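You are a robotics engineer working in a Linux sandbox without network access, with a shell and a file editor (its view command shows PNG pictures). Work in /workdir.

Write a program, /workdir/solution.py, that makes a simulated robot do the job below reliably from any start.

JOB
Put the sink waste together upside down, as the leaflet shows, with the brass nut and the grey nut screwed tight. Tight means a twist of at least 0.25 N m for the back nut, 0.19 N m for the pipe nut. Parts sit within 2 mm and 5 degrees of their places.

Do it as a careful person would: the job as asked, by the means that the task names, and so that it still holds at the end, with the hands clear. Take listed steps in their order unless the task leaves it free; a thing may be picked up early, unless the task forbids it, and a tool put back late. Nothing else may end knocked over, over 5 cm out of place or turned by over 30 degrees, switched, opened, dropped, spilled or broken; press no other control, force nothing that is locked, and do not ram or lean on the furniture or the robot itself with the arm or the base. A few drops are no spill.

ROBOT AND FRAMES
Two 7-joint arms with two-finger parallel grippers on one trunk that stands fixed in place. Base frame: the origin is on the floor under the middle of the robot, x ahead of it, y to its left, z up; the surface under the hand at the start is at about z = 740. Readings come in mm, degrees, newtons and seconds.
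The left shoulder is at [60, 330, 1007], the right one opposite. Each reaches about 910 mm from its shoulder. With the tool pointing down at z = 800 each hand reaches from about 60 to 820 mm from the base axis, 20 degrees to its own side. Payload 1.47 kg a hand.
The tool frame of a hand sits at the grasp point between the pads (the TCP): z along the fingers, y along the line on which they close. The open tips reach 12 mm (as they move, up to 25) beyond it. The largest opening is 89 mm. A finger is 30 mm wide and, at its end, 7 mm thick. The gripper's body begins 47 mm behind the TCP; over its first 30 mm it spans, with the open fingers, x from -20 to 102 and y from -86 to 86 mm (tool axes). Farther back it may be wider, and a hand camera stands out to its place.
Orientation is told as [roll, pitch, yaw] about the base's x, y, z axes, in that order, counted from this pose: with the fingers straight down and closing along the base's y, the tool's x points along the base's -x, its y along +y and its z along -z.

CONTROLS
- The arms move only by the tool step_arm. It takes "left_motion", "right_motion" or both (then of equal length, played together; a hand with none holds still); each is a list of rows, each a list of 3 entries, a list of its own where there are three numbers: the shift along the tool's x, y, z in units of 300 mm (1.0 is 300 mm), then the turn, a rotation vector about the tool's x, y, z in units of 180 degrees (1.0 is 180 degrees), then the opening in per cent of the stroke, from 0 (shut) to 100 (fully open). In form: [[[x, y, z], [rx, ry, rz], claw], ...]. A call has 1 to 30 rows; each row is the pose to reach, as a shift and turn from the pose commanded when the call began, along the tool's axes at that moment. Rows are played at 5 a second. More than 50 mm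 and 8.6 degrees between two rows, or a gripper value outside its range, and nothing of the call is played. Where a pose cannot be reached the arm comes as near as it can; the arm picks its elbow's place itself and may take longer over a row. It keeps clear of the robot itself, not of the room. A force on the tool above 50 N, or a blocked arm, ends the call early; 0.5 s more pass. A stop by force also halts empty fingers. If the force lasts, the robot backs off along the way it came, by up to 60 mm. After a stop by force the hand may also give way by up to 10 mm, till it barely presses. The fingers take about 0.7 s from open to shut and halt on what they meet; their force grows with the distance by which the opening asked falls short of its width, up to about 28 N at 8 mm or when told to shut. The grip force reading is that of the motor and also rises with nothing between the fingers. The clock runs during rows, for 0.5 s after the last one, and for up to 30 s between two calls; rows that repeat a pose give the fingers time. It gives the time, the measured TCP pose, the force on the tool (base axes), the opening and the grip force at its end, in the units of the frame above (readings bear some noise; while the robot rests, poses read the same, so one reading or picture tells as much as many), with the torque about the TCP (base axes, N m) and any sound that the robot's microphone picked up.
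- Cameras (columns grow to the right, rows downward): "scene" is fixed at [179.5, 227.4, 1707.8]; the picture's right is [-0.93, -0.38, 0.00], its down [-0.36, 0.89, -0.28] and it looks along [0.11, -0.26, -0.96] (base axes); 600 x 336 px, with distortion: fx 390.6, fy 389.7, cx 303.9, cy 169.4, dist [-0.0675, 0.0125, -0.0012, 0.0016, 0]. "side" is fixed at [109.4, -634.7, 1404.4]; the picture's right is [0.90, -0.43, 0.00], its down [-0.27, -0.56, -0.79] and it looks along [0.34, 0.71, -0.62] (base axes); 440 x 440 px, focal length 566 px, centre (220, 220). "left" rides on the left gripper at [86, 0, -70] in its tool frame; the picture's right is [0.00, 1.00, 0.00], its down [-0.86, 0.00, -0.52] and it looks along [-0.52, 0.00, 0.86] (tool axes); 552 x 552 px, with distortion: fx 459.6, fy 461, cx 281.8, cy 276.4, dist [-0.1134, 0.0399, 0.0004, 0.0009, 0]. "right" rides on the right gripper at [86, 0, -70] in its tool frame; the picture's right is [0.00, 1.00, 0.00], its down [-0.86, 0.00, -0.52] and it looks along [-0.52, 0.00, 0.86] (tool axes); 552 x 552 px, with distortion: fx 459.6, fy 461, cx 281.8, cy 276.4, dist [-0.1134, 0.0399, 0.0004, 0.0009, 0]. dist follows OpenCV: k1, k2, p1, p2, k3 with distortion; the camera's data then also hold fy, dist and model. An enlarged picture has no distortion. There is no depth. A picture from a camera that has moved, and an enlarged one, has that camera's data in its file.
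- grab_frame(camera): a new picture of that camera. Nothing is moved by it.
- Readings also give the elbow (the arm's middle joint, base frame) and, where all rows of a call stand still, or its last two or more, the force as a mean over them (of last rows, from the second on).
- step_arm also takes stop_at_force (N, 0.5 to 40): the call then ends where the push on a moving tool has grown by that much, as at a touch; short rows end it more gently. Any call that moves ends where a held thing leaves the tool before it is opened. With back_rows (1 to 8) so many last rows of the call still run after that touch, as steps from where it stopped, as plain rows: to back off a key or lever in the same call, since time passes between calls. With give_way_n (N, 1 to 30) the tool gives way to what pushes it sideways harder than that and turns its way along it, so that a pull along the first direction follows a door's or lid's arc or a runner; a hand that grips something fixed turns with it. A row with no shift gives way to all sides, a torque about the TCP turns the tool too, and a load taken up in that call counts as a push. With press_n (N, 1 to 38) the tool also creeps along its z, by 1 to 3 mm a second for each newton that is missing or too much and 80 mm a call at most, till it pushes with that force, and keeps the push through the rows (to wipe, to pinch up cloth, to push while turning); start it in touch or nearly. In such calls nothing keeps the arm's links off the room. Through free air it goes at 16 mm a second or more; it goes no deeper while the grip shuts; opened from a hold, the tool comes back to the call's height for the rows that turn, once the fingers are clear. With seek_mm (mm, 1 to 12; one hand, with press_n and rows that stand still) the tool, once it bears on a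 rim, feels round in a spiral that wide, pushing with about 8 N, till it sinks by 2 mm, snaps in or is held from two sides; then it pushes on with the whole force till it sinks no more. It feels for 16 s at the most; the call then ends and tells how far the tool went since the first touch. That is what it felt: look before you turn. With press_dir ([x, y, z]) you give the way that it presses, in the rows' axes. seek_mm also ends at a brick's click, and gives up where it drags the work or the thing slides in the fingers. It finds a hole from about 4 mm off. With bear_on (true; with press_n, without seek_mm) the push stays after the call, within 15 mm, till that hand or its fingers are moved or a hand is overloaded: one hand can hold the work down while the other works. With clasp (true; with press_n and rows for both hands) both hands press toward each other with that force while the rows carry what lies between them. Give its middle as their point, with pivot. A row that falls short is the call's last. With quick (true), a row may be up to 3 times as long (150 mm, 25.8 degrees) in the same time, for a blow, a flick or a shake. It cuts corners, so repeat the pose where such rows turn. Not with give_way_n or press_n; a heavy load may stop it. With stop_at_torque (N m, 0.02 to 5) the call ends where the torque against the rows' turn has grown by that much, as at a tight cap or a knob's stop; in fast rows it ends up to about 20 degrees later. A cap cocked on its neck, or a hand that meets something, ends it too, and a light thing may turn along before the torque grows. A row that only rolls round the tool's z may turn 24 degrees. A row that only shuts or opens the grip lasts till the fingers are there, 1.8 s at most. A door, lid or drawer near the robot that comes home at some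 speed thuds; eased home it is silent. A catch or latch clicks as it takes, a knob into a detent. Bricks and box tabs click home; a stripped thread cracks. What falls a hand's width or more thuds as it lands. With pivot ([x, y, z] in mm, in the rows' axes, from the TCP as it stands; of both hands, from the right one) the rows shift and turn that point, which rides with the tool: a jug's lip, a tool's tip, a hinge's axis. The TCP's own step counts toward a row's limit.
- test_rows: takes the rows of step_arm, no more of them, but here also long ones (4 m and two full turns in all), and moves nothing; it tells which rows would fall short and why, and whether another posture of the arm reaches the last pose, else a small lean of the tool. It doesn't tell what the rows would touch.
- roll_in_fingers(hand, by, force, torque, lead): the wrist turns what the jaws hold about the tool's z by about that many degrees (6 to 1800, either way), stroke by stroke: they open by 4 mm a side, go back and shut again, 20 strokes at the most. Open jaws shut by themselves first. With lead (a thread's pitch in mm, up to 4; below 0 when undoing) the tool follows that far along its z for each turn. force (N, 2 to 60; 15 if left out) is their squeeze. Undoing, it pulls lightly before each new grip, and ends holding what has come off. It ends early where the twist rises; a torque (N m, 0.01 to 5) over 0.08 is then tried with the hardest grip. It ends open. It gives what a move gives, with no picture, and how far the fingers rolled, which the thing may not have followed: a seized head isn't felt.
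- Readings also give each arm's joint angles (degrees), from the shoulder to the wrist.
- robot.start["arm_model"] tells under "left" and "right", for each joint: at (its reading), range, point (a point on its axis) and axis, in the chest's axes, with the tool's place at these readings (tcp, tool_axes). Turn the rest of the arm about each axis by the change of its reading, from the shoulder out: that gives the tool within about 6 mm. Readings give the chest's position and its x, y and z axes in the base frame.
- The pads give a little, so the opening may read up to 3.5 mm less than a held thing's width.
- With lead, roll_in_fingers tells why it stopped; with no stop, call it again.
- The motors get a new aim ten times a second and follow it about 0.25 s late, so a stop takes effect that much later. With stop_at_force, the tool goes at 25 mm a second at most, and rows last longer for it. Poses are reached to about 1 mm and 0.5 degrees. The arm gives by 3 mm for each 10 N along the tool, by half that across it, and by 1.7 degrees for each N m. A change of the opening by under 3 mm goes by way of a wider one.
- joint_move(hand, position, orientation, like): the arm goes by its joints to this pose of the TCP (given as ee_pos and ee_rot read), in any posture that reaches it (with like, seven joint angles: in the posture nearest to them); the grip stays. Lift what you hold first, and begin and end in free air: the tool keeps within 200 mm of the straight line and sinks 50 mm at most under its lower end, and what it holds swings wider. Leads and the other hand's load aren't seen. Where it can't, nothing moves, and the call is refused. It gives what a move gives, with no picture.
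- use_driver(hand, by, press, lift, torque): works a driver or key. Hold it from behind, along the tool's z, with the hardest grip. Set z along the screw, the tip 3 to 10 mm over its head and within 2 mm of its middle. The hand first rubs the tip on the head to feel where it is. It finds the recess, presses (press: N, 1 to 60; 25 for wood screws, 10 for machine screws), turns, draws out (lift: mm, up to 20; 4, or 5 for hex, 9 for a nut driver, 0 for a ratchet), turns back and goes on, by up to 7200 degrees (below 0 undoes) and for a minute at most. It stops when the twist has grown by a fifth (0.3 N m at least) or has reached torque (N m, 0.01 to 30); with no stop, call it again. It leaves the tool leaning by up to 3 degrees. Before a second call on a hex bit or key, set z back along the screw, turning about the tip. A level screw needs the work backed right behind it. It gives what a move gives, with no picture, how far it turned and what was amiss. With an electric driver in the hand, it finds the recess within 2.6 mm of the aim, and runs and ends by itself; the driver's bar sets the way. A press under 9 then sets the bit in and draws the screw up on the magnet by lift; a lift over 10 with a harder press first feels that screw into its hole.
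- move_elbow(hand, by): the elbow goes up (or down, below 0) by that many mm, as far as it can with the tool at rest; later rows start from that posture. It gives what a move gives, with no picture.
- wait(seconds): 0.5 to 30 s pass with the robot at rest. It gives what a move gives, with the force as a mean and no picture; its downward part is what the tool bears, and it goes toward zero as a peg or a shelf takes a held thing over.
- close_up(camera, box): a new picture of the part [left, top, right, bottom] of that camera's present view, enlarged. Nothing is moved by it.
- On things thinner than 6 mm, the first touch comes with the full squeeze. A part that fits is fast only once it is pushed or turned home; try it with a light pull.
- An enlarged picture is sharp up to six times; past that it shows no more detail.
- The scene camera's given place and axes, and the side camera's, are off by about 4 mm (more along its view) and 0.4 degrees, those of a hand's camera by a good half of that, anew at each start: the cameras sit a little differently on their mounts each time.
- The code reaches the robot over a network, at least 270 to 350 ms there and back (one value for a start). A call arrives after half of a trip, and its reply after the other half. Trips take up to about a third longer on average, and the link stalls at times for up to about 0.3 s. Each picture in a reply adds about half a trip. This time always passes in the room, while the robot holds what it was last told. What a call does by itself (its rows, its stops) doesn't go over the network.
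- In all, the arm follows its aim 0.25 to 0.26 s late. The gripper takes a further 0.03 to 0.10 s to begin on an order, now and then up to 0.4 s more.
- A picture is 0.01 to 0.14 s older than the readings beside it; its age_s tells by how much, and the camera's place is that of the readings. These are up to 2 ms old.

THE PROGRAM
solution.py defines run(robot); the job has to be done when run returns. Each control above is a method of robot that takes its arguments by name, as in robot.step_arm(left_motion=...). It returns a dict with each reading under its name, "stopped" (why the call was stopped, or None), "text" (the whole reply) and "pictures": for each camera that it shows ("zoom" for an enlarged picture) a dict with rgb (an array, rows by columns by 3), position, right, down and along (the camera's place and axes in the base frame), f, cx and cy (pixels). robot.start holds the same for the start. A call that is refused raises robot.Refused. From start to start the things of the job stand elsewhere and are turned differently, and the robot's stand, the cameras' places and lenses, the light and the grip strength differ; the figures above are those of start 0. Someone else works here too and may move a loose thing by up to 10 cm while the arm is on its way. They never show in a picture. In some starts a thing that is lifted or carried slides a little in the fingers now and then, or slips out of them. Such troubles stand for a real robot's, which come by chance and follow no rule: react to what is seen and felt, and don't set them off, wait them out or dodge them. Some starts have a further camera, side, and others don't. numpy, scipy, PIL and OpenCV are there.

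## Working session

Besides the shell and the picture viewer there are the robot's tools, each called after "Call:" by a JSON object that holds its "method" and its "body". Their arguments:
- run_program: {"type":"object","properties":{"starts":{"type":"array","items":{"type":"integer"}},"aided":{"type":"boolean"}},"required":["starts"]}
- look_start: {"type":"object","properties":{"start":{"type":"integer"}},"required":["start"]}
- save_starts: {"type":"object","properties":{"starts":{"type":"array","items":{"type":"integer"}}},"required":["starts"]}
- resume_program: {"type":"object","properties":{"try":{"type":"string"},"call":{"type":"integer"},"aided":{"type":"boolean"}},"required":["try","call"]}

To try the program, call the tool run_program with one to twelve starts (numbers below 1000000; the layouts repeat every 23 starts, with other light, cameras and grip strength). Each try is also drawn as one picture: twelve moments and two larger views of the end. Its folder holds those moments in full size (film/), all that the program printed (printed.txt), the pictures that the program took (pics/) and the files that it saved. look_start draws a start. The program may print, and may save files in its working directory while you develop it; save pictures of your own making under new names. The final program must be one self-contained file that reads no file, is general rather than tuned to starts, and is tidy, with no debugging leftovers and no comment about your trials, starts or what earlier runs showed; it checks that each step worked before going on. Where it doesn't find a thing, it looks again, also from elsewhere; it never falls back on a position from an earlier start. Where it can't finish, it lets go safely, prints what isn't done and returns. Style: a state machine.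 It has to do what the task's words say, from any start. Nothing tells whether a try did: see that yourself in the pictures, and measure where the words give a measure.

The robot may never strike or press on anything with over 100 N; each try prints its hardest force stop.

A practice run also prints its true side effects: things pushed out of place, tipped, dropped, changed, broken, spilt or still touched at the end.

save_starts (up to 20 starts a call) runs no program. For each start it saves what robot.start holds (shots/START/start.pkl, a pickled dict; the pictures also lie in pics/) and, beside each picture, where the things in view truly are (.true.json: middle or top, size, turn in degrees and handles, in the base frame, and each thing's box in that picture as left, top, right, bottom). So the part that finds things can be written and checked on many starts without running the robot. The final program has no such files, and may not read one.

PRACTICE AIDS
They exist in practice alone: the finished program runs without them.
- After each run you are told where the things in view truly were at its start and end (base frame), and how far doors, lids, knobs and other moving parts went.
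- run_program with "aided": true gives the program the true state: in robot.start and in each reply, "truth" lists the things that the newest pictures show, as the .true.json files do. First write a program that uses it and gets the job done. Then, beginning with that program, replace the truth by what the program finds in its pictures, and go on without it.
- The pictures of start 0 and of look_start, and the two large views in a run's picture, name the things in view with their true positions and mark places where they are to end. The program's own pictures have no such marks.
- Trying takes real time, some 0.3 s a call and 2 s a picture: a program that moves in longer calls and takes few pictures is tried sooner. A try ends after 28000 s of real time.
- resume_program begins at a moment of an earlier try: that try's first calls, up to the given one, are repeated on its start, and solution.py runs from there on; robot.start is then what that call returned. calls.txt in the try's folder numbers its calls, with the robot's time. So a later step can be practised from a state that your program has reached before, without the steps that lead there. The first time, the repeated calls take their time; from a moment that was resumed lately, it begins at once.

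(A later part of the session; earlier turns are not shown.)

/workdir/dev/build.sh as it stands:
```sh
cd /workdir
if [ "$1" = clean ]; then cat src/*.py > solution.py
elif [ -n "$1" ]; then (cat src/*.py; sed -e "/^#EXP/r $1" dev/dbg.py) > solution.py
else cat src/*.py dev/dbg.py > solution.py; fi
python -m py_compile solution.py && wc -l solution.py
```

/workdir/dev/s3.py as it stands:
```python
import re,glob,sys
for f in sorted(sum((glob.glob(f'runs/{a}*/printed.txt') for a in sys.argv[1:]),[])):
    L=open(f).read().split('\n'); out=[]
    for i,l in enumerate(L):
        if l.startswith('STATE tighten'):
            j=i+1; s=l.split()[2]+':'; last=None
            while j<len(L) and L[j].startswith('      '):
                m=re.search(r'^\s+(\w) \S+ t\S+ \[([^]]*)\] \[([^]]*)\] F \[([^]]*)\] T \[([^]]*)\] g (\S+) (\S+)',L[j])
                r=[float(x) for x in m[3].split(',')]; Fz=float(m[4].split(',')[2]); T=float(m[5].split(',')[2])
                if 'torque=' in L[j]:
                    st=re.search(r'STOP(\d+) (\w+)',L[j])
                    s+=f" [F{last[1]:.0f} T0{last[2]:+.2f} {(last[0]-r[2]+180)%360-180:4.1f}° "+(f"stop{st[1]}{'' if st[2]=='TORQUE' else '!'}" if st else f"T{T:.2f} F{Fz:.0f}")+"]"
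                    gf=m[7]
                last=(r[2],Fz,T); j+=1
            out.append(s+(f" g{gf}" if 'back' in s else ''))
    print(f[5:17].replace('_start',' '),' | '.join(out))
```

```bash
cd /workdir && cat src/f_job.py
```

```text
# ---------------------------------------------------------------- the job

CAMERA_DOWN = 31
MOST_SETBACKS, MOST_SETBACKS_IN_ALL = 10, 40
SEARCH_ORDER = (FIBRE, BACK_NUT, SEAL, CONE, RUBBER, TRAP_NUT, PIPE_NUT, PIPE)
CALIBRATION_VIEWS = ((20, 0, 225, 50), (65, 0, 300, -90), (110, 31, 240, 0), (155, -14, 270, 0), (200, 0, 225, -50),
                     (245, 0, 300, 90))
LIGHT_PUSH, MOST_PUSH = 13, 56


class Job:
    """The state machine. A state does its step, checks it and returns the next state, or raises Trouble."""

    def __init__(self, robot):
        self.link = Link(robot)
        self.arms = [Arm(self.link, side) for side in ('left', 'right')]
        self.room = Room()
        self.plan = Planner(self.room)
        self.arm = None             # the arm at work; the other one is at home
        self.part = None            # the part being worked on
        self.grip = None            # the tool's pose in that part's frame, while it is held
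        self.tool = None            # where the hand is to go next
        self.sweep = 0              # how far it can turn a nut from there
        self.calibrated, self.surveyed, self.tight = [], False, []
        self.setbacks = self.repeats = 0

    def run(self):
        state, in_all = self.clear_view, 0
        while state:
            try:
                state = state()
            except Trouble as trouble:
                print('Setback:', trouble)
                self.setbacks, in_all = self.setbacks + 1, in_all + 1
                self.repeats, self.plan.doubt = 0, min(self.setbacks - 0.5, 4)
                hopeful = self.setbacks <= MOST_SETBACKS and in_all <= MOST_SETBACKS_IN_ALL
                state = self.recover if hopeful else self.give_up

    def advance(self):
        self.setbacks = self.repeats = self.plan.doubt = 0
        for arm in self.arms:
            arm.balks.clear()
        return self.choose

    def again(self, state):
        """Goes back to a state, but not for ever."""
        self.repeats += 1
        if self.repeats > 5:
            raise Trouble(f'the work on the {self.part.name} does not get on')
        return state

    # ---- shared moves

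    def travel(self, arm, target, opening=None):
        """Brings the empty hand over everything to the target."""
        room, joints = self.room, arm.chain.posture(target)
        if joints is None:
            raise Trouble(f'the {arm.side} arm does not reach its place')
        if self.arm not in (None, arm):
            self.travel(self.arm, self.arm.home)
        self.arm, skin = arm, hand_skin(round(arm.gap), opening or round(arm.gap))
        far, near = arm.is_far(joints), np.linalg.norm(flat(target.p - arm.aim.p)) < 30
        start, end = self.plan.route(arm, target, skin, room.ceiling + 55 if far else
                                     room.table + 50 if near else room.ceiling + 15, far)
        way = [start, start] if start.p[2] > arm.aim.p[2] + 1 else []
        if far:
            self.pass_through(way)
            arm.jump(end)
        way = [] if far else way + [end]
        low = np.clip(room.ceiling + 5 - target.to_world(skin)[:, 2].min(), 0, end.p[2] - target.p[2])
        if end.p[2] > target.p[2] + low + 1 or opening not in (None, arm.opening):
            way += [end, target.shifted(UP * low)]
        self.pass_through(way, opening=opening)
        self.pass_through([target] * int(low > 1), stop_at_force=10)
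        arm.settle(2.5)

    def carry(self, target):
        """Brings the hand with the part that it holds to the target."""
        arm, part = self.arm, self.part
        if arm.chain.posture(target) is None:
            raise Trouble(f'the {arm.side} arm does not reach its place')
        way = self.plan.low_route(arm, target, np.vstack([hand_skin(part.width), part.points(self.grip.inverse())]))
        self.pass_through(way)
        self.pass_through([target] * int(way[-1].p[2] > target.p[2]), stop_at_force=10)
        arm.settle(2.5)

    def pass_through(self, way, step=30, **options):
        stopped = way and self.arm.move(*way, step=step, **options)
        if stopped:
            load = f'the {self.part.name}' if self.grip else 'the hand'
            raise Trouble(f'moving {load}: {stopped.split(";")[0]}')

    def stand_over(self, point, pitch, distance):
        choice = self.plan.vantage([self.arm] if self.grip else self.arms, point, pitch, distance)
        if self.grip:
            self.carry(choice.tool)
        else:
            self.travel(choice.arm, choice.tool, FULL_GAP)

    def lower(self, target, last, force, step):
        """Goes over the target and down to it, feeling its way for the last so many mm.

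        Gives how far short of the target a touch has ended that.
        """
        arm = self.arm

        def way(goal):
            aim = goal @ arm.lag
            return [aim.at_height(arm.aim.p[2]), aim]

        self.pass_through(way(target.shifted(UP * last)), step=12)
        stopped = arm.move(*way(target), step=step, stop_at_force=force)
        if not stopped and arm.pose.p[2] - target.p[2] < 2.5:
            return 0
        if not stopped:
            arm.relax()
        return arm.pose.p[2] - target.p[2]

    def surround(self, part, choice):
        """Brings the open hand round a part of the stack, after a last look at where the stack is."""
        room, anchor, planned = self.room, self.room.anchor, self.room.foot
        self.travel(choice.arm, drawn_back(choice.tool), part.opening)
        sighting = self.see_stacked(anchor)
        if sighting.score < SEEN or np.linalg.norm(anchor.top(sighting.pose) - room.mouth) > 12:
            raise Trouble('the stack is not where it was')
        room.move_stack(sighting.pose.p)
        self.tool = choice.tool.shifted(room.foot - planned)
        if self.lower(self.tool, 35, force=6, step=5) > 2.5:
            raise Trouble(f'the hand met something over the {part.name}')

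    def holds(self, part):
        return part.width - (12 if part is SEAL else 4.5) < self.arm.gap < 2 * part.radius + 3

    def let_go(self):
        self.room.note(self.part, self.arm.pose @ self.grip.inverse())
        self.grip = None
        self.arm.open(self.part.opening)

    # ---- shared looks

    def stations(self, middle, first=()):
        """Goes from one place to the next round a point, and gives a picture from above at each."""
        offsets = np.array([(-70, 170, 0), (70, 170, 0), (70, 0, 0), (-70, 0, 0), (-70, -170, 0), (70, -170, 0)])
        for point in [*first, *(middle + offsets)]:
            self.stand_over(point + self.plan.doubt * flat(self.plan.dice.uniform(-15, 15, 3)), CAMERA_DOWN, 330)
            yield self.arm.look()

    def spot(self, view, part, axes):
        """The best sighting of a loose part in a whole picture, confirmed in an enlarged one."""
        room, others, found = self.room, self.room.others(part), best([])
        possible = partial(room.possible, part)
        for pose in search(view, part, axes, room.table + BOARD_HEIGHT, 3, room.before_leaflet, possible):
            rough = refine(view, part, pose, others, rounds=1)
            whole = rough.score > LIKELY and in_sight(view, part, rough.pose) > 0.85
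            if found.score < CLEAR and whole and possible(rough.pose):
                close = self.arm.look(part.points(rough.pose))
                sighting = refine(close, part, rough.pose, others)
                if sighting.score > SEEN and possible(sighting.pose):
                    found = best([found, sighting]) if in_sight(close, part, sighting.pose, others) > 0.6 else found
        return found

    def spot_anyhow(self, view, part):
        """The same for a part that may have fallen against something, on its side or on its head."""
        rests = [PROPPED, STEEP] + [LYING] * (part not in WASHERS) + [OVERTURNED] * (part not in (*WASHERS, PIPE))
        return best(self.spot(view, part, axes) for axes in rests)

    def see_stacked(self, part, shift=0, view=None):
        """A close look at a part of the stack, with the stack shifted from where it was.

        The part at work may hide some of it: in the hand or, if it is lost, where it would have landed.
        """
        room, pose = self.room, self.room.poses[part].shifted(shift)
        heights = np.linspace(part.seat, THREADS[part].start, 4) if part in THREADS and part not in self.tight else []
        poses = [pose] + [Pose.along(room.foot + shift + UP * height) for height in heights]
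        view, found = view or self.arm.look(part.points(pose), margin=20), best([])
        hiding = view.hand @ self.grip.inverse() if self.grip else room.landing(self.part).shifted(shift)
        for aside, freedom in product([0, *ring(7, 6)], (RISING, SLIDING)):
            if found.score < CLEAR:
                others = room.stacked(part, shift=shift + aside) + [(self.part, hiding)] * (self.part not in room.poses)
                sighting = best_of(view, part, [pose.shifted(aside) for pose in poses], others, freedom)
                if sighting.pose and min(abs(sighting.pose.p[2] - pose.p[2]) for pose in poses) < 3.5:
                    found = best([found, sighting])
        return found

    def see_landed(self, part):
        """An enlarged look for a part that has been let go over the stack."""
        room, landing = self.room, self.room.landing(part)
        rises = np.arange(0, min(room.mouth[2] - landing.p[2] + 5, 40), 5)
        return best_of(self.arm.look(part.points(landing), margin=25), part,
                       [landing.shifted(UP * rise) for rise in rises], room.stacked())

    def face_stack(self, part):
        tall = PIPE in self.room.stack + [part]
        self.stand_over(part.middle(self.room.landing(part)), 0, 230 if tall else 190)

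    # ---- getting to know the table

    def clear_view(self):
        self.travel(self.arms[0], self.arms[0].home)
        self.arm = self.arms[1]
        return self.choose

    def choose(self):
        room = self.room
        loose = [part for part in room.stack if part in THREADS and part not in self.tight]
        lost = [part for part in room.missing[:1 if self.setbacks > 3 else None] if part not in room.poses]
        if WASTE not in room.poses:
            return self.find_waste
        if len(self.calibrated) < len(self.arms):
            return self.calibrate
        if not room.leaflet:
            return self.find_leaflet
        if not self.surveyed:
            return self.survey
        if not loose + room.missing:
            return self.finish
        self.part = (lost + loose + room.missing)[0]
        return self.find_part if lost else self.reach_nut if loose else self.approach

    def find_waste(self):
        for view in self.stations(TABLE_MIDDLE, [TABLE_MIDDLE]):
            sighting = self.spot(view, WASTE, STANDING)
            if sighting.score > (CLEAR if self.setbacks < 2 else SEEN):
                self.room.note(WASTE, sighting.pose)
                return self.choose
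        raise Trouble('the sink waste is not to be seen')

    def calibrate(self):
        """Finds how a hand's camera sits on its mount, from views of the waste from all round."""
        arm = next(arm for arm in self.arms[::-1] if arm not in self.calibrated)
        pose, sightings = self.room.poses[WASTE], []
        for yaw, pitch, distance, aside in CALIBRATION_VIEWS:
            for more_yaw, more_pitch in ((0, 0), (15, 0), (-15, 0), (0, -15), (0, 15)):
                axes = tool_axes((yaw + more_yaw) * arm.sign + 8 * self.plan.chance(), pitch + more_pitch)
                tool = arm.facing(WASTE.middle(pose), axes, distance, aside)
                if arm.chain.strain(arm.chain.posture(tool)) < 5:
                    self.travel(arm, tool)
                    view = arm.look(WASTE.points(pose))
                    sighting = best_of(view, WASTE, [pose] + search(view, WASTE, STANDING, pose.p[2], 2))
                    if sighting.score > SEEN:
                        sightings.append((view.hand, WASTE.middle(sighting.pose)))
                    break
        mount, middle, miss = solve_mount(sightings) if len(sightings) > 2 else (None, None, np.inf)
        if miss > 0.8:
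            del self.room.poses[WASTE]
            raise Trouble(f'the views of the waste from the {arm.side} camera do not agree')
        arm.mount = mount
        self.calibrated.append(arm)
        self.room.note(WASTE, WASTE.centred(middle, UP))
        return self.choose

    def find_leaflet(self):
        """Measures the plane of the leaflet, which stands close behind the parts."""
        foot = self.room.foot
        tools = [Pose(foot + [-10, 0, 212], tool_axes(yaw, -22)) for yaw in (-15, 0, 15)]
        choices = (self.plan.choice(arm, tool, 0) for arm in self.arms for tool in tools)
        choice, views = feasible(self.plan.nearest(choices), 'look at the leaflet'), []
        for aside in (-55, 55):
            self.travel(choice.arm, choice.tool.shifted([0, aside, 0]))
            views.append(self.arm.look())
        points = triangulate(*views)
        points = points[(points[:, 2] > foot[2] + 22) & (np.linalg.norm(points - foot, axis=1) > 120)]
        plane = plane_through(points, views[0].eye)
        if not plane or plane.z[2] > 0.85:
            raise Trouble('the leaflet is not to be seen')
        self.room.leaflet = plane
        return self.choose

    def survey(self):
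        """Finds the board and the parts; those that look less like any other come first."""
        room, views = self.room, []
        for view in self.stations(room.foot):
            views.append(view)
            for part, axes in [(part, PROPPED) for part in SEARCH_ORDER] + [(PIPE, LYING)]:
                sighting = best([]) if part in room.poses else self.spot(view, part, axes)
                if sighting.score > CLEAR:
                    room.note(part, sighting.pose)
        room.board = room.board or board_round(room.foot, views)
        if not room.board:
            raise Trouble('the board is not to be seen')
        self.surveyed = True
        return self.choose

    def find_part(self):
        """Looks for a part that is not where it was: first near there, then all over the table."""
        part, room = self.part, self.room
        first = [np.r_[room.last_seen[part].p[:2], room.table]] if part in room.last_seen else []
        for view in self.stations(room.foot, first):
            sighting = self.spot_anyhow(view, part)
            if sighting.score > (CLEAR if self.setbacks < 3 else SEEN):
                room.note(part, sighting.pose)
                return self.choose
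        room.poses, self.surveyed = dict(room.stacked()), False     # it may have been taken for another part
        raise Trouble(f'the {part.name} is not to be seen')

    def find_stack(self):
        """Looks where the stack stands now, and whether a part that was lost has fallen into its place."""
        room, marker = self.room, self.room.marker
        known = room.poses[marker]
< truncated lines 302-336 >
...Pose(pose.p, swing(planned.z, pose.z) @ planned.R) @ planned.inverse() @ choice.tool
        changed = np.linalg.norm(part.middle(pose) - part.middle(planned)) > 5 or angle_between(pose.z, planned.z) > 6
        if changed or room.crowding(self.tool, part.gaps, [part]) > choice.cost + 3:
            return self.again(self.approach)
        return self.grasp

    def make_room(self):
        """Turns to what is in the hand's way: the stack, or a loose part that is then set down elsewhere."""
        part, room = self.part, self.room
        points, skip = part.points(room.poses[part]), room.stack * room.is_over_stack(part)
        gaps = {other: other.distance(pose, points) for other, pose in room.others(part, *skip)}
        near = [other for other in gaps if gaps[other] < 40]
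        if self.repeats > 3 or not near:
            del room.poses[part]
            raise Trouble(f'there is no way to take the {part.name}')
        nearest = min(near, key=lambda other: gaps[other] + 15 * (other in room.stack) + 10 * self.plan.chance())
        if nearest in room.stack:
            return self.again(self.shift_stack)
        self.part = nearest
        return self.again(self.approach)

    def shift_stack(self):
        """Slides the stack a little away from the part."""
        room, handle = self.room, self.room.handle
        hold = feasible(self.plan.pick(self.arms, handle), 'take the stack')
        arm, shift = hold.arm, self.plan.retreat(self.part, hold).tool.p - hold.tool.p
        self.surround(handle, hold)
        arm.follow([0])
        start = arm.pose
        if self.holds(handle):
            arm.move(arm.aim.shifted(shift), step=5, stop_at_force=15)
        room.move_stack(room.foot + arm.pose.p - start.p)
        arm.open(handle.opening)
        return self.find_stack

    def grasp(self):
        arm, part = self.arm, self.part
        short = self.lower(self.tool, arm.pose.p[2] - self.tool.p[2] - 14, force=6, step=5)
        if short > 2.5:
            raise Trouble(f'the hand met something over the {part.name}')
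        arm.follow([arm.aim.shifted(UP * 0.8 * bool(short)), 0])
        if not self.holds(part):
            raise Trouble(f'the fingers did not close on the {part.name}')
        self.grip = self.room.poses.pop(part).inverse() @ arm.pose
        return self.align

    def align(self):
        """Holds the part over the stack and measures the two against each other in one picture."""
        arm, part, room, anchor = self.arm, self.part, self.room, self.room.anchor
        fittings = self.plan.fittings(arm, part, self.grip)
        if not fittings or part is not room.missing[0]:
            return self.set_down
        self.carry(self.plan.hover(self.plan.nearest(fittings), part, self.grip))
        expected = arm.pose @ self.grip.inverse()
        view = arm.look(np.vstack([part.points(expected), anchor.points(room.poses[anchor])]), margin=8)
        held = self.see_held(view, expected)
        self.grip = held.inverse() @ view.hand
        sighting = self.see_stacked(anchor, view=view)
        if sighting.score < SEEN:
            raise Trouble('the stack is not where it was')
        shift = anchor.top(sighting.pose) - room.mouth
        room.move_stack(room.mouth + shift)
        if max(np.linalg.norm(shift), np.linalg.norm(held.p - expected.p), angle_between(held.z, UP)) > 5:
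            return self.again(self.align)
        self.tool = Pose(room.mouth + UP * shift[2], swing(held.z, UP) @ held.R) @ self.grip
        return self.insert

    def see_held(self, view, expected):
        """The pose of the part in the fingers, where it may have slid or swung, or be the wrong way up."""
        part = self.part
        sighting = refine(view, part, expected)
        if sighting.score < CLEAR:
            touch = view.hand.to_world(UP * (tip_reach(part.width) - 5))
            poses = [expected.turned(view.hand.R[:, 1] * angle, touch).shifted(view.hand.R @ [x, 0, z])
                     for angle in (0, -14, 14, -28, 28) for x in (-7, 0, 7) for z in (-6, 0, 6, 12)]
            poses += [part.centred(part.middle(expected), -expected.z)] * (part not in WASHERS)
            sighting = best([sighting, best_of(view, part, poses)])
        if sighting.score < SEEN:
            raise Trouble(f'the {part.name} is not to be seen in the fingers')
        if part is PIPE:
            unswung = best_of(view, part, [expected], freedom=RISING)
            sighting = unswung if unswung.score > sighting.score - 0.05 else sighting
        return Pose(sighting.pose.p, swing(expected.z, sighting.pose.z) @ expected.R)

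    def insert(self):
        """Lowers the part to where it is let go; if it meets a rim, feels round for the way in."""
        arm, part, room = self.arm, self.part, self.room
        least, most = part.drop
        depth = room.mouth[2] - room.landing(part).p[2]
        lift = min(self.plan.lift(part, self.grip), most) if least else -2
        target, allowed = self.tool.shifted(UP * (lift - depth)), 8 if least else most + 0.5 - lift
        force = 7 if least else 12
        short = self.lower(target, depth - lift + 4, force, step=2.5)
        if short > allowed and self.holds(part):
            short = self.lower(arm.pose.shifted(-UP * short), short + 1, force, step=2.5)
        if short > allowed and self.holds(part):
            arm.seek()
        if not self.holds(part):
            raise Trouble(f'the {part.name} has left the fingers')
        if arm.pose.p[2] - target.p[2] > allowed:
            raise Trouble(f'the {part.name} sticks on its way down')
        room.move_stack(room.foot + arm.pose.p - target.p)
        self.let_go()
        return self.check

    def check(self):
        """Looks whether the part has come down to its place."""
        part, room = self.part, self.room
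        self.face_stack(part)
        if part in room.stack:
            return self.check_nut
        sighting, landing = self.see_landed(part), room.landing(part)
        if sighting.score < SEEN:
            if room.is_over_stack(part):
                del room.poses[part]
                raise Trouble(f'the {part.name} is not on the stack')
            return self.choose
        off = part.middle(sighting.pose) - part.middle(landing)
        askew = angle_between(sighting.pose.z, UP) > (2.5 if part is CONE else 6)
        if askew or np.linalg.norm(flat(off)) > 5 or abs(off[2]) > 3:
            room.note(part, sighting.pose)
            wedged = part is CONE and np.linalg.norm(off) < (18 if self.repeats < 3 else 13)
            return self.again(self.shake_down if wedged else self.approach)
        room.poses[part] = landing
        room.stack.append(part)
        room.move_stack(part.middle(sighting.pose))
        return self.advance()

    def shake_down(self):
        """Lifts the trap nut a little and lowers it again, which rights a cone seal that is wedged inside."""
        self.surround(TRAP_NUT, feasible(self.plan.pick(self.arms, TRAP_NUT), 'take the trap nut'))
        low = self.arm.aim
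        self.arm.follow([0, *(low.shifted(UP * rise) for rise in (2, 4, 6, 6, 4, 2, 0, -1, -1)), TRAP_NUT.opening])
        return self.check

    def set_down(self):
        """Puts the held part on the board, to take it anew. One that was on its head is tipped over by that."""
        choice = self.plan.free_spot(self.arms, self.arm, self.part, self.grip)
        self.carry(choice.tool.shifted(UP * HOVER))
        self.lower(choice.tool.shifted(-UP), 12, force=5, step=3)
        self.let_go()
        del self.room.poses[self.part]
        return self.again(self.check_top if self.setbacks else self.choose)

    def check_top(self):
        """Looks whether the part on top of the stack, if nothing holds it as yet, has been knocked off."""
        room, top = self.room, self.room.stack[-1]
        if top not in (room.marker, *self.tight):
            self.face_stack(top)
            if self.see_stacked(top).score < SEEN < self.see_stacked(room.marker).score:
                del room.poses[room.stack.pop()]
        return self.choose

    # ---- screwing a nut on

    def reach_nut(self):
        """Closes the hand on the nut, at the start of a stroke."""
        choice, self.sweep = self.plan.stroke(self.arms, self.part)
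        self.surround(self.part, choice)
        self.take_nut([])
        return self.screw

    def arc(self, pose, first, last, step):
        """The hand's poses on its way clockwise round the stack, from one angle to another."""
        angles = np.linspace(first, last, int(abs(last - first) / step) + 2)[1:]
        return [pose.turned(-UP * angle, self.room.foot) for angle in angles]

    def turned(self):
        """How far the hand has turned clockwise since the start of the stroke."""
        return (azimuth(self.tool.R[:, 1]) - azimuth(self.arm.pose.R[:, 1]) + 30) % 360 - 30

    def take_nut(self, way):
        """At the end of the way, grips the nut with a light push that keeps the waste from turning along."""
        if self.arm.follow([*way, 0, self.arm.pushing(self.tool, LIGHT_PUSH)], quick=True) or not self.holds(self.part):
            raise Trouble(f'the fingers did not close on the {self.part.name}')

    def turn_nut(self, angle, step, push, torque):
        """Turns the hand clockwise while it pushes down; tells whether the twist grew to that torque."""
        poses = [self.arm.pushing(pose, push) for pose in self.arc(self.tool, 0, angle, step)]
        return 'torque' in self.arm.follow(poses, 0, stop_at_torque=torque)

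    def swing_back(self):
        """Lets go of the nut, notes how far it has gone down, and takes it anew at the start of the stroke."""
        arm, nut, room, turned = self.arm, self.part, self.room, self.turned()
        sunk = UP * min(THREADS[nut].lead * turned / 360, room.poses[nut].p[2] - room.foot[2] - nut.seat)
        room.poses[nut], self.tool = room.poses[nut].shifted(-sunk), self.tool.shifted(-sunk)
        end = self.tool.turned(-UP * turned, room.foot).at_height(arm.pose.p[2])
        self.take_nut([end, end, nut.opening, *self.arc(self.tool, turned, 0, 16), self.tool, self.tool])

    def screw(self):
        """Runs the nut down, stroke by stroke, until the wrist has felt its seat twice running."""
        nut, room, stops = self.part, self.room, []
        turns = (room.poses[nut].p[2] - room.foot[2] - nut.seat) / THREADS[nut].lead + 1.5
        while stops[-2:] != [True, True] and stops.count(False) * self.sweep < turns * 360:
            stops.append(self.turn_nut(self.sweep, 8.3, LIGHT_PUSH, 0.1))
            self.swing_back()
        return self.tighten

    def tread(self):
        """Sets the fingertips on top of the pipe nut, beside the pipe: they would slide down its sides."""
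        arm, axes, gap = self.arm, self.tool.R, PIPE.width + 5
        top = self.room.foot + UP * (PIPE_NUT.seat + PIPE_NUT.height)
        top = Pose(top - axes @ [-15, 0, tip_reach(gap)], axes)
        arm.follow([self.tool, self.tool, PIPE_NUT.opening, top.shifted(UP * 9), top.shifted(UP * 9), gap], 2)
        arm.settle(1)
        if not 2 < self.lower(top.shifted(-UP * 5), 10, force=5, step=2) < 9:
            raise Trouble('the fingertips do not land on the pipe nut')
        self.tool = top.at_height(arm.pose.p[2])

    def bear_down(self):
        """Presses the stack on the board, so that the waste does not turn along. Gives the push that this takes."""
        arm, wanted = self.arm, THREADS[self.part].press
        push = 0.85 * wanted
        for _ in range(4):
            self.pass_through([arm.pushing(self.tool, push)], step=8, rest=3)
            sunk, felt = self.tool.p[2] - arm.pose.p[2], arm.read('mean force')[2]
            self.tool, push = self.tool.shifted(-UP * sunk), push - sunk / YIELD_DOWN
            if abs(felt - wanted) < 2 or push > MOST_PUSH - 2:
                break
            push = min(push * wanted / max(felt, 0.7 * wanted), MOST_PUSH)
        return push

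    def twist(self, angle, factor):
        """Turns the pressed nut slowly, and tells whether it stood so many times its twist."""
        torque = factor * THREADS[self.part].twist
        stood = self.turn_nut(angle, 3, self.bear_down(), torque) or self.arm.read('wrist_torque')[2] > torque + 0.05
        self.tool = self.tool.turned(-UP * self.turned(), self.room.foot)
        self.arm.move(self.tool, step=10)
        return stood

    def tighten(self):
        """Turns the nut hard, and then tries whether it stands its twist."""
        if self.part is PIPE_NUT:
            self.tread()
        self.twist(min(self.sweep - 15, 30), 2)
        if self.twist(15, 1.25):
            self.tight.append(self.part)
        self.arm.move(self.tool, self.tool.shifted(UP * 3), opening=self.part.opening)
        return self.check

    def check_nut(self):
        """Looks how far down its thread the nut is."""
        nut, room, tight = self.part, self.room, self.part in self.tight
        self.tight = [other for other in self.tight if other is not nut]
        sighting = self.see_stacked(nut)
        if sighting.score < SEEN:
            raise Trouble(f'the {nut.name} is not to be seen on the stack')
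        room.move_stack(sighting.pose.p)
        height = np.clip(sighting.pose.p[2] - room.foot[2], nut.seat, THREADS[nut].start)
        if tight and height < nut.seat + 4:
            room.poses[nut] = Pose.along(room.foot + UP * nut.seat)
            self.tight.append(nut)
            return self.advance()
        room.poses[nut] = Pose.along(room.foot + UP * height)
        return self.again(self.reach_nut)

    # ---- the end, and troubles

    def finish(self):
        self.travel(self.arm, self.arm.home)
        print('The sink waste is put together, and both nuts are tight.')

    def recover(self):
        """Sees what the hand still holds, and goes on from what is then the case."""
        arm = self.arm
        if self.grip and not self.holds(self.part):
            self.room.last_seen[self.part], self.grip = arm.pose @ self.grip.inverse(), None
        if arm.opening == 0 and not self.grip:
            arm.open(self.part.opening)
        if not (self.room.board and self.room.missing):
            return self.choose
        return self.find_stack if self.setbacks % 3 else self.set_down if self.grip else self.check_top

    def give_up(self):
        """Sets down what the hand holds, takes the hand away and tells what is left to do."""
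        try:
            self.repeats = 0
            if self.recover() and self.grip:
                self.set_down()
            self.travel(self.arm, self.arm.home)
        except Trouble as trouble:
            print('Setback:', trouble)
        undone = [f'the {part.name} is not on' for part in self.room.missing]
        undone += [f'the {nut.name} is not tight' for nut in THREADS if nut not in self.tight]
        print('Not done:', '; '.join(undone or ['the hand is not parked']))


def run(robot):
    Job(robot).run()
```

```bash
cd /workdir && sed -n 158,197p runs/039_start171/printed.txt | cut -c1-330
```

```text
      r step_9 t243.4 [445.3, -41.5, 795.7] [0.1, -0.2, -39.8] F [0.3, -0.9, -0.5] T [-0.02, -0.03, 0.01] g 77.9 0.1 q [33, 17, 3, 125, -1, 36, -102]   _force=6.00
      r step_3 t245.0 [445.2, -41.4, 794.8] [0.0, -0.1, -39.7] F [-1.0, -1.4, 12.3] T [-0.02, 0.02, 0.04] g 61.6 27.9 q [33, 17, 3, 125, -1, 36, -102]   
STATE screw back nut t245.0 cpu32
      r step_29 t251.6 [445.0, -41.5, 791.5] [0.0, -0.2, 80.2] F [1.4, 0.5, 8.1] T [0.0, -0.18, 0.04] g 61.6 27.7 q [73, 22, -37, 125, 22, 38, 120]   torque=0.10
      r step_23 t257.4 [445.1, -41.4, 792.4] [0.1, -0.2, -40.1] F [1.5, -0.3, 9.7] T [0.0, 0.03, 0.0] g 62.0 27.8 q [35, 17, 1, 125, -1, 36, -102]   
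      r step_29 t264.0 [445.0, -41.5, 789.7] [0.0, 0.1, 80.3] F [1.1, 0.4, 7.6] T [0.04, 0.13, 0.04] g 62.0 27.2 q [74, 23, -38, 124, 23, 38, 120]   torque=0.10
      r step_23 t270.2 [444.6, -41.6, 791.2] [-0.1, -0.2, -39.9] F [2.3, -0.7, 9.7] T [-0.01, 0.07, 0.03] g 60.5 27.4 q [35, 18, 1, 125, -1, 36, -102]   
      r step_29 t276.8 [444.6, -41.8, 789.5] [0.0, -0.1, 80.2] F [1.6, 1.5, 9.2] T [-0.05, -0.18, 0.06] g 60.5 27.9 q [75, 23, -39, 125, 24, 38, 119]   torque=0.10
      r step_23 t282.6 [444.8, -41.7, 789.2] [0.0, 0.0, -40.1] F [1.1, -0.1, 10.1] T [0.02, -0.01, -0.01] g 61.9 27.7 q [37, 18, 0, 126, 0, 35, -103]   
      r step_29 t289.2 [443.9, -41.6, 786.7] [0.1, 0.0, 80.0] F [-1.0, -0.3, 9.4] T [0.02, -0.21, -0.01] g 61.9 27.9 q [77, 24, -41, 125, 26, 38, 118]   torque=0.10
      r step_24 t295.4 [444.9, -40.8, 788.1] [0.1, 0.2, -40.0] F [-0.5, 1.4, 11.3] T [-0.06, 0.02, -0.07] g 62.1 28.1 q [35, 18, 1, 125, 0, 35, -102]   
      r step_29 t302.1 [443.9, -42.6, 785.4] [0.0, -0.1, 80.2] F [-1.5, -0.5, 10.1] T [-0.02, -0.32, 0.06] g 61.6 27.2 q [79, 25, -42, 125, 27, 39, 116]   torque=0.10
      r step_23 t308.1 [444.8, -41.9, 786.4] [0.0, 0.0, -39.8] F [-0.5, -0.6, 12.8] T [0.14, -0.07, 0.0] g 60.5 28.1 q [37, 18, 0, 126, 0, 35, -103]   
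      r step_29 t314.7 [444.4, -41.4, 784.4] [0.0, -0.2, 80.3] F [-1.5, 0.4, 12.2] T [-0.11, -0.19, 0.11] g 60.5 28.1 q [80, 26, -43, 124, 29, 39, 116]   torque=0.10
      r step_23 t320.6 [445.4, -41.5, 785.1] [0.0, -0.1, -39.8] F [1.2, -1.5, 12.2] T [-0.04, -0.02, 0.02] g 62.1 28.1 q [39, 19, -3, 125, 1, 35, -104]   
      r step_29 t321.8 [445.2, -42.1, 784.0] [-0.2, 0.1, -43.0] F [0.5, -1.1, 0.2] T [-0.02, -0.03, -0.03] g 62.1 28.3 q [39, 19, -3, 125, 1, 35, -101] STOP2 TORQUE  torque=0.10
      r step_9 t325.0 [445.3, -40.8, 786.4] [0.1, 0.0, -39.6] F [-0.5, -0.1, 12.6] T [-0.01, 0.04, 0.09] g 61.6 27.8 q [39, 18, -2, 125, 1, 35, -104]   
      r step_29 t332.4 [444.7, -42.8, 783.8] [0.0, 0.3, 80.1] F [-2.4, -0.1, 11.9] T [-0.08, -0.32, 0.1] g 61.0 26.9 q [81, 26, -44, 124, 29, 39, 115]   torque=0.10
      r step_23 t338.3 [445.3, -41.0, 786.1] [-0.1, -0.1, -40.1] F [-1.4, -0.2, 12.1] T [0.01, 0.03, 0.02] g 61.8 28.1 q [40, 18, -3, 125, 2, 35, -104]   
      r step_29 t339.4 [445.1, -41.4, 785.3] [-0.1, -0.3, -41.4] F [0.2, -0.2, 0.1] T [-0.01, 0.0, 0.03] g 61.8 27.9 q [40, 18, -3, 125, 1, 35, -102] STOP2 TORQUE  torque=0.10
      r step_9 t342.6 [445.3, -40.9, 785.4] [0.2, 0.2, -39.9] F [0.7, 1.2, 10.6] T [-0.02, 0.02, 0.02] g 61.8 27.8 q [40, 18, -3, 125, 2, 35, -104]   
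      r step_29 t343.7 [444.4, -41.4, 784.1] [0.0, 0.3, -42.0] F [0.6, 0.4, -0.1] T [-0.03, 0.01, 0.0] g 61.8 28.2 q [39, 19, -3, 126, 2, 35, -102] STOP2 TORQUE  torque=0.10
      r step_9 t346.9 [445.6, -41.5, 786.2] [0.1, 0.0, -39.7] F [-0.9, -0.3, 11.8] T [-0.01, 0.01, 0.03] g 61.5 27.8 q [39, 18, -2, 125, 1, 35, -104]   
STATE tighten back nut t346.9 cpu33
      r step_5 t348.7 [445.5, -41.5, 783.6] [0.1, 0.0, -39.6] F [1.98, -0.02, 23.74] T [-0.14, 0.08, 0.08] g 61.5 28.0 q [39, 19, -2, 125, 1, 34, -104]   
      r step_4 t350.3 [445.5, -41.4, 783.5] [0.0, -0.1, -39.8] F [-0.68, -2.01, 36.5] T [-0.09, -0.01, 0.19] g 61.5 28.1 q [39, 19, -2, 125, 1, 34, -104]   
      r step_11 t353.8 [444.8, -40.9, 783.5] [0.0, -0.1, -59.2] F [-1.6, -0.7, 0.8] T [0.05, -0.09, -0.03] g 61.5 28.2 q [42, 19, -5, 125, 2, 35, -85] STOP8 the force on the tool passed its limit at 50 N (the readings are from after the stop)  torque=0.50
      r step_2 t355.0 [446.0, -40.6, 783.3] [0.0, -0.1, -59.1] F [-0.5, -0.7, 2.1] T [0.12, -0.08, 0.04] g 61.5 27.5 q [42, 19, -5, 125, 2, 35, -86]   
      r step_6 t357.0 [446.1, -40.8, 783.2] [0.0, 0.1, -59.1] F [-1.95, 0.24, 30.85] T [-0.03, -0.02, -0.01] g 61.5 28.1 q [41, 19, -5, 125, 3, 35, -86]   
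      r step_4 t358.6 [446.1, -40.8, 783.2] [0.0, 0.0, -59.1] F [-2.16, -0.22, 35.67] T [-0.02, -0.01, -0.01] g 61.5 28.1 q [41, 19, -5, 125, 3, 35, -86]   
      r step_6 t359.8 [446.1, -41.5, 783.4] [0.0, -0.1, -59.3] F [0.7, 0.3, 1.7] T [-0.03, 0.11, 0.0] g 61.5 27.4 q [41, 19, -4, 125, 2, 35, -85] STOP2 TORQUE  torque=0.31
      r step_2 t361.0 [445.9, -40.0, 783.7] [0.0, -0.1, -59.2] F [-2.6, -1.6, 5.9] T [-0.02, -0.24, -0.05] g 61.5 27.6 q [41, 19, -4, 125, 2, 35, -85]   
      r step_4 t362.8 [445.5, -40.0, 785.9] [0.0, -0.1, -59.2] F [0.4, 0.6, 0.5] T [0.01, 0.01, -0.02] g 78.4 0.1 q [41, 19, -4, 125, 2, 35, -85]   
STATE check back nut t362.8 cpu33
      r step_9 t365.8 [438.4, -29.0, 869.1] [0.1, -0.1, -59.7] F [-0.26, -0.21, 0.28] T [0.0, -0.01, 0.01] g 88.8 0.1 q [42, 9, -4, 122, 0, 48, -82]   
STATE check_nut back nut t365.8 cpu33
    SEE v52 back nut 0.66 [446.  -40.2 768.5] tilt 0.0 err [-0.   0.8  1.5] tilt 0
STATE approach collar seal t365.8 cpu33
      r step_4 t368.8 [439.2, -29.5, 920.1] [0.0, -0.1, -59.7] F [-0.29, -0.24, 0.55] T [0.04, 0.0, 0.01] g 88.8 0.0 q [42, 5, -3, 118, 0, 56, -82]   
      r joint0 t371.1 [542.8, 54.5, 922.4] [0.0, 19.4, -0.1] F [0.3, 0.1, -0.4] T [-0.02, 0.02, 0.03] g 88.8 0.1 q [32, 50, 3, 48, 8, 97, -145]   
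```

```bash
cd /workdir && cp -r src src_v10 && cat dev/s4.py | head -40; python dev/s4.py 039 2>&1 | cut -c1-250 | head -40; python dev/s3.py 039 | cut -c1-250 | head -40
```

```text
import re,glob,sys,pickle
for f in sorted(sum((glob.glob(f'runs/{a}*/printed.txt') for a in sys.argv[1:]),[])):
    d=f[:-11]; out=[]; st=''; res={}
    for l in open(f):
        if l.startswith('STATE'): st=l.split()[1]; part=' '.join(l.split()[2:4])
        m=re.match(r'\s+SEE v(\d+)',l)
        if m and st in('reach_nut','check_nut'):
            try: T=pickle.load(open(f'{d}v{int(m[1]):03d}.pkl','rb'))['truth']
            except Exception: continue
            if part in T and 'sink waste' in T:
                r=(T[part]['yaw']-T['sink waste']['yaw']+180)%360-180
                e=f"{st[0]}{r:.0f}(w{T['sink waste']['yaw']:.0f},z{T[part]['centre'][2]:.0f})"
                if e not in res.setdefault(part,[]): res[part].append(e)
    print(f[5:17],' | '.join(k[:4]+' '+' '.join(v) for k,v in res.items()))
039_start160 back r-131(w-90,z777) c-138(w-132,z767) | pipe r158(w-131,z805) c158(w-161,z796)
039_start163 back r-3(w-90,z777) c-9(w-131,z767) | pipe r136(w-131,z805) c136(w-138,z796)
039_start164 back r30(w-90,z777) c25(w-101,z767) | pipe r143(w-104,z805) c143(w157,z796)
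039_start167 back r14(w-90,z777) c9(w-125,z767) | pipe r0(w-125,z805) c0(w-143,z796)
039_start168 back r-109(w-89,z777) c-114(w30,z767) | pipe r-124(w31,z805) c-124(w12,z796)
039_start171 back r-156(w-90,z777) c-162(w8,z767) | pipe r145(w9,z805) c145(w-6,z796)
039 160 back: [F38 T0-0.05 29.3° T0.46 F34] [F36 T0+0.02  9.5° stop5] g28.2 | pipe: [F37 T0+0.10 10.7° stop5] [F35 T0+0.10  1.1° stop3]
039 163 back: [F37 T0+0.05 29.0° T0.37 F34] [F37 T0+0.09  6.9° stop4] g19.7 | pipe: [F34 T0-0.08 12.1° stop6] [F34 T0-0.06  0.2° stop2]
039 164 back: [F37 T0+0.02  8.2° stop4] [F35 T0-0.16  1.3° stop3] g27.0 | pipe: [F34 T0+0.04 21.4° stop9] [F34 T0+0.12  0.3° stop2]
039 167 back: [F38 T0-0.02  5.2° stop3] [F36 T0+0.04  0.1° stop2] g26.8 | pipe: [F37 T0-0.06 10.1° stop6] [F34 T0-0.13  1.0° stop2]
039 168 back: [F36 T0+0.01 28.9° T0.33 F32] [F38 T0-0.08  1.5° stop3] g27.8 | pipe: [F36 T0-0.08 13.5° stop7] [F36 T0-0.04  0.2° stop2]
039 171 back: [F36 T0+0.19 19.4° stop8!] [F36 T0-0.01  0.2° stop2] g27.4 | pipe: [F35 T0-0.16 15.5° stop7] [F35 T0-0.08  0.1° stop2]
```

```bash
cd /workdir && sed -n 298,340p src/f_job.py; cat src/d_arm.py
```

```text
    def find_stack(self):
        """Looks where the stack stands now, and whether a part that was lost has fallen into its place."""
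        room, marker = self.room, self.room.marker
        known = room.poses[marker]

        def possible(pose):
            return np.linalg.norm(pose.p - known.p) < 150 and room.before_leaflet(pose.p, 25)

        for view in self.stations(room.foot, [room.foot]):
            for pose in [known] + search(view, marker, STANDING, known.p[2], 3, room.before_leaflet, possible):
                shift = flat(pose.p - known.p)
                sighting = self.see_stacked(marker, shift)
                if sighting.score > (SEEN if np.linalg.norm(shift) < 20 else CLEAR - 0.02 * self.setbacks):
                    room.move_stack(sighting.pose.p)
                    if self.grip:
                        return self.align
                    return self.check if self.part in room.stack + room.missing[:1] else self.choose
        raise Trouble('the stack is not to be seen')

    # ---- putting a part on

    def approach(self):
        """Brings the open hand over the part and looks whether it still lies as planned."""
        part, room = self.part, self.room
        planned = room.poses[part]
        choice = self.plan.pick(self.arms, part)
        if choice.cost == np.inf:
            return self.make_room
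        rise = part.highest(planned) + 22 - choice.tool.to_world(hand_skin(part.opening))[:, 2].min()
        self.travel(choice.arm, choice.tool.shifted(UP * rise), part.opening)
        sighting = refine(self.arm.look(part.points(planned)), part, planned, room.others(part))
        if sighting.score < CLEAR:
            sighting = best([sighting, self.spot_anyhow(self.arm.look(), part)])
        if sighting.score < SEEN or (sighting.score < CLEAR and np.linalg.norm(sighting.pose.p - planned.p) > 15):
            del room.poses[part]
            return self.again(self.find_part)
        room.note(part, sighting.pose)
        pose = room.poses[part]
        self.tool = Pose(pose.p, swing(planned.z, pose.z) @ planned.R) @ planned.inverse() @ choice.tool
        changed = np.linalg.norm(part.middle(pose) - part.middle(planned)) > 5 or angle_between(pose.z, planned.z) > 6
        if changed or room.crowding(self.tool, part.gaps, [part]) > choice.cost + 3:
            return self.again(self.approach)
        return self.grasp

# ---------------------------------------------------------------- the arms

MOST_ROWS = 30

# How a hand gives to each newton from below: up and outward in mm, and by tilting in degrees.
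YIELD_DOWN, YIELD_INWARD, YIELD_TILT = 0.6, 0.28, 0.05


class Trouble(Exception):
    """A step did not work."""


class Chain:
    """The joints of an arm: tells which poses it reaches, and in what posture."""

    def __init__(self, model, chest):
        self.at, self.limits = np.array(model['at']), np.array(model['range'])
        self.points = chest.to_world(np.array(model['point']))
        self.axes = unit(np.array(model['axis']) @ chest.R.T)
        self.tool = chest @ Pose(np.array(model['tcp']), np.array(model['tool_axes']).T)
        self.shoulder = self.points[0]

    def forward(self, joints):
        """The tool's pose, and a point on each joint's axis and its direction."""
        moved, points, axes = IDENTITY, [], []
        for point, axis, angle in zip(self.points, self.axes, joints - self.at):
            points.append(moved.to_world(point))
            axes.append(moved.R @ axis)
            moved = moved @ IDENTITY.turned(axis * angle, point)
        return moved @ self.tool, np.array(points), np.array(axes)

    def spare(self, joints):
        """How far the joints are from their ends, from a straight elbow or wrist, and from the other arm's foot."""
        apart = np.hypot(*(self.forward(joints)[1] - self.shoulder * [1, -1, 1]).T[:2]).min() / 2 - 83
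        return np.r_[joints - self.limits[:, 0], self.limits[:, 1] - joints, joints[3] - 30, joints[5], apart]

    def posture(self, pose):
        """Joint angles for the pose with the elbow upright, or None if the arm would be near an end."""
        facing = azimuth(pose.p - 250 * pose.z - self.shoulder)
        joints = np.array([facing * self.axes[0][2], 0, 0, 100, 0, 95, 0])
        tool, _, axes = self.forward(joints)
        joints[6] = rotvec(swing(pose.z, tool.z) @ pose.R @ tool.R.T) @ axes[6]
        for _ in range(15):
            tool, points, axes = self.forward(joints)
            miss = np.r_[pose.p - tool.p, 200 * np.radians(rotvec(pose.R @ tool.R.T))]
            if np.abs(miss).max() < 1:
                return wrap(joints) if self.spare(wrap(joints)).min() > 15 else None
            jacobian = np.c_[np.cross(axes, tool.p - points), 200 * axes].T * [1, 1, 0, 1, 1, 1, 1]
            step = np.degrees(jacobian.T @ np.linalg.solve(jacobian @ jacobian.T + 50 * np.eye(6), miss))
            joints = joints + step * min(1, 30 / np.abs(step).max())
        return None

    def strain(self, joints):
        """A cost for a posture: it grows near the ends of the arm's reach."""
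        return np.inf if joints is None else (np.maximum(40 - self.spare(joints), 0) ** 2).sum() / 200


def effort(joints, other):
    """A cost for going from one posture to another."""
    return np.abs(joints - other).max() / 150


class Link:
    """The robot and the newest readings that it gave."""

    def __init__(self, robot):
        self.robot, self.readings = robot, robot.start

    def call(self, control, **arguments):
        """Runs a control and tells why it was stopped, if it was."""
        try:
            self.readings = getattr(self.robot, control)(**arguments)
        except self.robot.Refused as refusal:
            raise Trouble(f'{control} was refused: {refusal}') from None
        return self.readings['stopped'] or ''


class Arm:
    """One arm with its hand and its camera."""

    def __init__(self, link, side):
        start = link.robot.start
        self.link, self.side, self.sign = link, side, 1 if side == 'left' else -1
        chest = Pose(np.array(start['chest position']), np.array(start['chest axes']).T)
        self.chain = Chain(start['arm_model'][side], chest)
        self.aim, self.opening, self.mount, self.balks = self.pose, FULL_GAP, IDENTITY, []
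        self.home = Pose(np.array([300, 520 * self.sign, 1080.0]), tool_axes(180))
        self.lens = View(start['pictures'][side], self.pose, self.gap, IDENTITY)

    def read(self, name):
        return np.array(self.link.readings[f'{self.side}_{name}'], float)

    @property
    def pose(self):
        axes = Rotation.from_euler('xyz', self.read('ee_rot'), degrees=True).as_matrix() @ FINGERS_DOWN
        return Pose(self.read('ee_pos'), axes)

    @property
    def gap(self):
        return float(self.read('finger_gap'))

    @property
    def joints(self):
        return self.read('joint angles')

    @property
    def lag(self):
        """In free air: what to add to a pose, in its own frame, so that the hand really takes it."""
        return self.pose.inverse() @ self.aim

    def effort(self, joints):
        """A cost for taking that posture; it is higher if the other arm has to make room first."""
        return effort(joints, self.joints) + 2 * (np.linalg.norm(self.aim.p - self.home.p) < 10)

    def balks_near(self, tool):
        """How many poses like this one the arm has lately failed to get to."""
        return sum(np.linalg.norm(flat(tool.p - p)) < 200 and np.trace(tool.R.T @ R) > 2.8 for p, R in self.balks)

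    def is_far(self, joints):
        """Whether a straight way would not lead to that posture, or a joint has far to go."""
        halfway = self.chain.forward((joints + self.joints) / 2)[0]
        change = np.abs(joints - self.joints) / ([1] * 6 + [2])
        return change.max() > 42 or np.linalg.norm(rotvec(halfway.R @ self.aim.R.T)) > 80 or self.balks_near(self.aim)

    def follow(self, steps, rest=1, **limits):
        """Plays a row for each step: a pose for the hand or an opening for the fingers. Tells why it was stopped."""
        rows = [(self.aim, self.opening)]
        for step in steps + steps[-1:] * rest:
            rows.append((step, rows[-1][1]) if isinstance(step, Pose) else (rows[-1][0], step))
        for first in range(1, len(rows), MOST_ROWS):
            batch = rows[first:first + MOST_ROWS]
            moves = [(self.aim.inverse() @ pose, min(opening / FULL_GAP, 1)) for pose, opening in batch]
            motion = [[list(move.p / 300), list(rotvec(move.R) / 180), 100 * share] for move, share in moves]
            stopped = self.link.call('step_arm', **{self.side + '_motion': motion}, **limits)
            self.aim, self.opening = batch[-1]
            if stopped:
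                self.aim = self.pose
                self.balks += [self.aim] * ('blocked' in stopped)
                return stopped
        return ''

    def move(self, *targets, step=40, opening=None, **options):
        """Goes through the targets on straight lines; a new opening is taken at the first of them."""
        legs = [start.towards(end, step, 8) for start, end in zip((self.aim, *targets), targets)]
        legs[0] += [opening] * (opening not in (None, self.opening))
        return self.follow(sum(legs, []), **options)

    def pushing(self, pose, newtons):
        """What to ask for so that the hand, held fast in a pose, pushes straight down: the arm yields aslant."""
        inward = unit(flat(self.chain.shoulder - pose.p))
        tilted = pose.turned(cross(inward, UP) * YIELD_TILT * newtons, pose.p)
        return tilted.shifted((YIELD_INWARD * inward - YIELD_DOWN * UP) * newtons)

    def relax(self):
        """Takes off the force with which the hand pushes on something."""
        self.move(self.pose, step=10)

    def seek(self):
        """Feels round for the way down past a rim."""
        self.follow([self.aim], 0, press_n=10, press_dir=list(-self.aim.R[2]), seek_mm=3)
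        self.aim = self.pose.shifted(-UP * 0.5 * self.read('contact_force')[2])
        self.relax()

    def settle(self, within=0.5):
        """In free air, takes out what is left between the pose that was asked for and the measured one."""
        target = self.aim
        for _ in range(3):
            miss, askew = self.pose.p - target.p, np.linalg.norm(rotvec(self.pose.R @ target.R.T)) > 0.6
            if np.linalg.norm(miss) < within and not askew:
                return
            self.aim = Pose(self.pose.p - 0.4 * np.clip(miss, -1, 1), self.pose.R if askew else target.R)
            self.move(target, step=20, rest=2)
        if np.linalg.norm(self.pose.p - target.p) > 4:
            self.aim = self.pose
            self.balks.append(target)
            raise Trouble(f'the {self.side} arm does not get to its place')

    def jump(self, target):
        """Goes by the joints, which also sets the elbow upright again. The target is a balk until it is reached."""
        angles = Rotation.from_matrix(target.R @ FINGERS_DOWN).as_euler('xyz', degrees=True)
        self.balks.append(target)
        if self.link.call('joint_move', hand=self.side, position=list(target.p), orientation=list(angles),
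                          like=list(self.chain.posture(target))):
            self.aim = self.pose
            raise Trouble(f'the {self.side} arm was stopped on its way')
        self.aim = self.balks.pop()

    def open(self, opening):
        self.follow([opening], 2)

    def facing(self, point, axes, distance, aside=0):
        """The tool's pose, with these axes, from which the camera looks at a point."""
        return Pose(point - axes @ CAMERA.to_world(np.array([aside, 0, distance])), axes)

    def look(self, points=None, margin=12):
        """A picture: of the whole view, or enlarged round the points."""
        if points is None:
            picture = self.link.robot.grab_frame(camera=self.side)['pictures'][self.side]
        else:
            lens = self.lens.moved(self.pose, self.gap)
            size, pixels = np.array(lens.rgb.shape[1::-1]) - 1, lens.project(points)
            half = min(np.ptp(pixels, axis=0).max() / 2 + margin * lens.scale(points[0]), size.min() / 2)
            middle = np.clip((pixels.min(0) + pixels.max(0)) / 2, half, size - half)
            box = [int(edge) for edge in np.r_[middle - half, middle + half]]
            picture = self.link.robot.close_up(camera=self.side, box=box)['pictures']['zoom']
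        return View(picture, self.pose, self.gap, self.mount)
```

```bash
cd /workdir && sh dev/build.sh
```

```text
1952 solution.py
```

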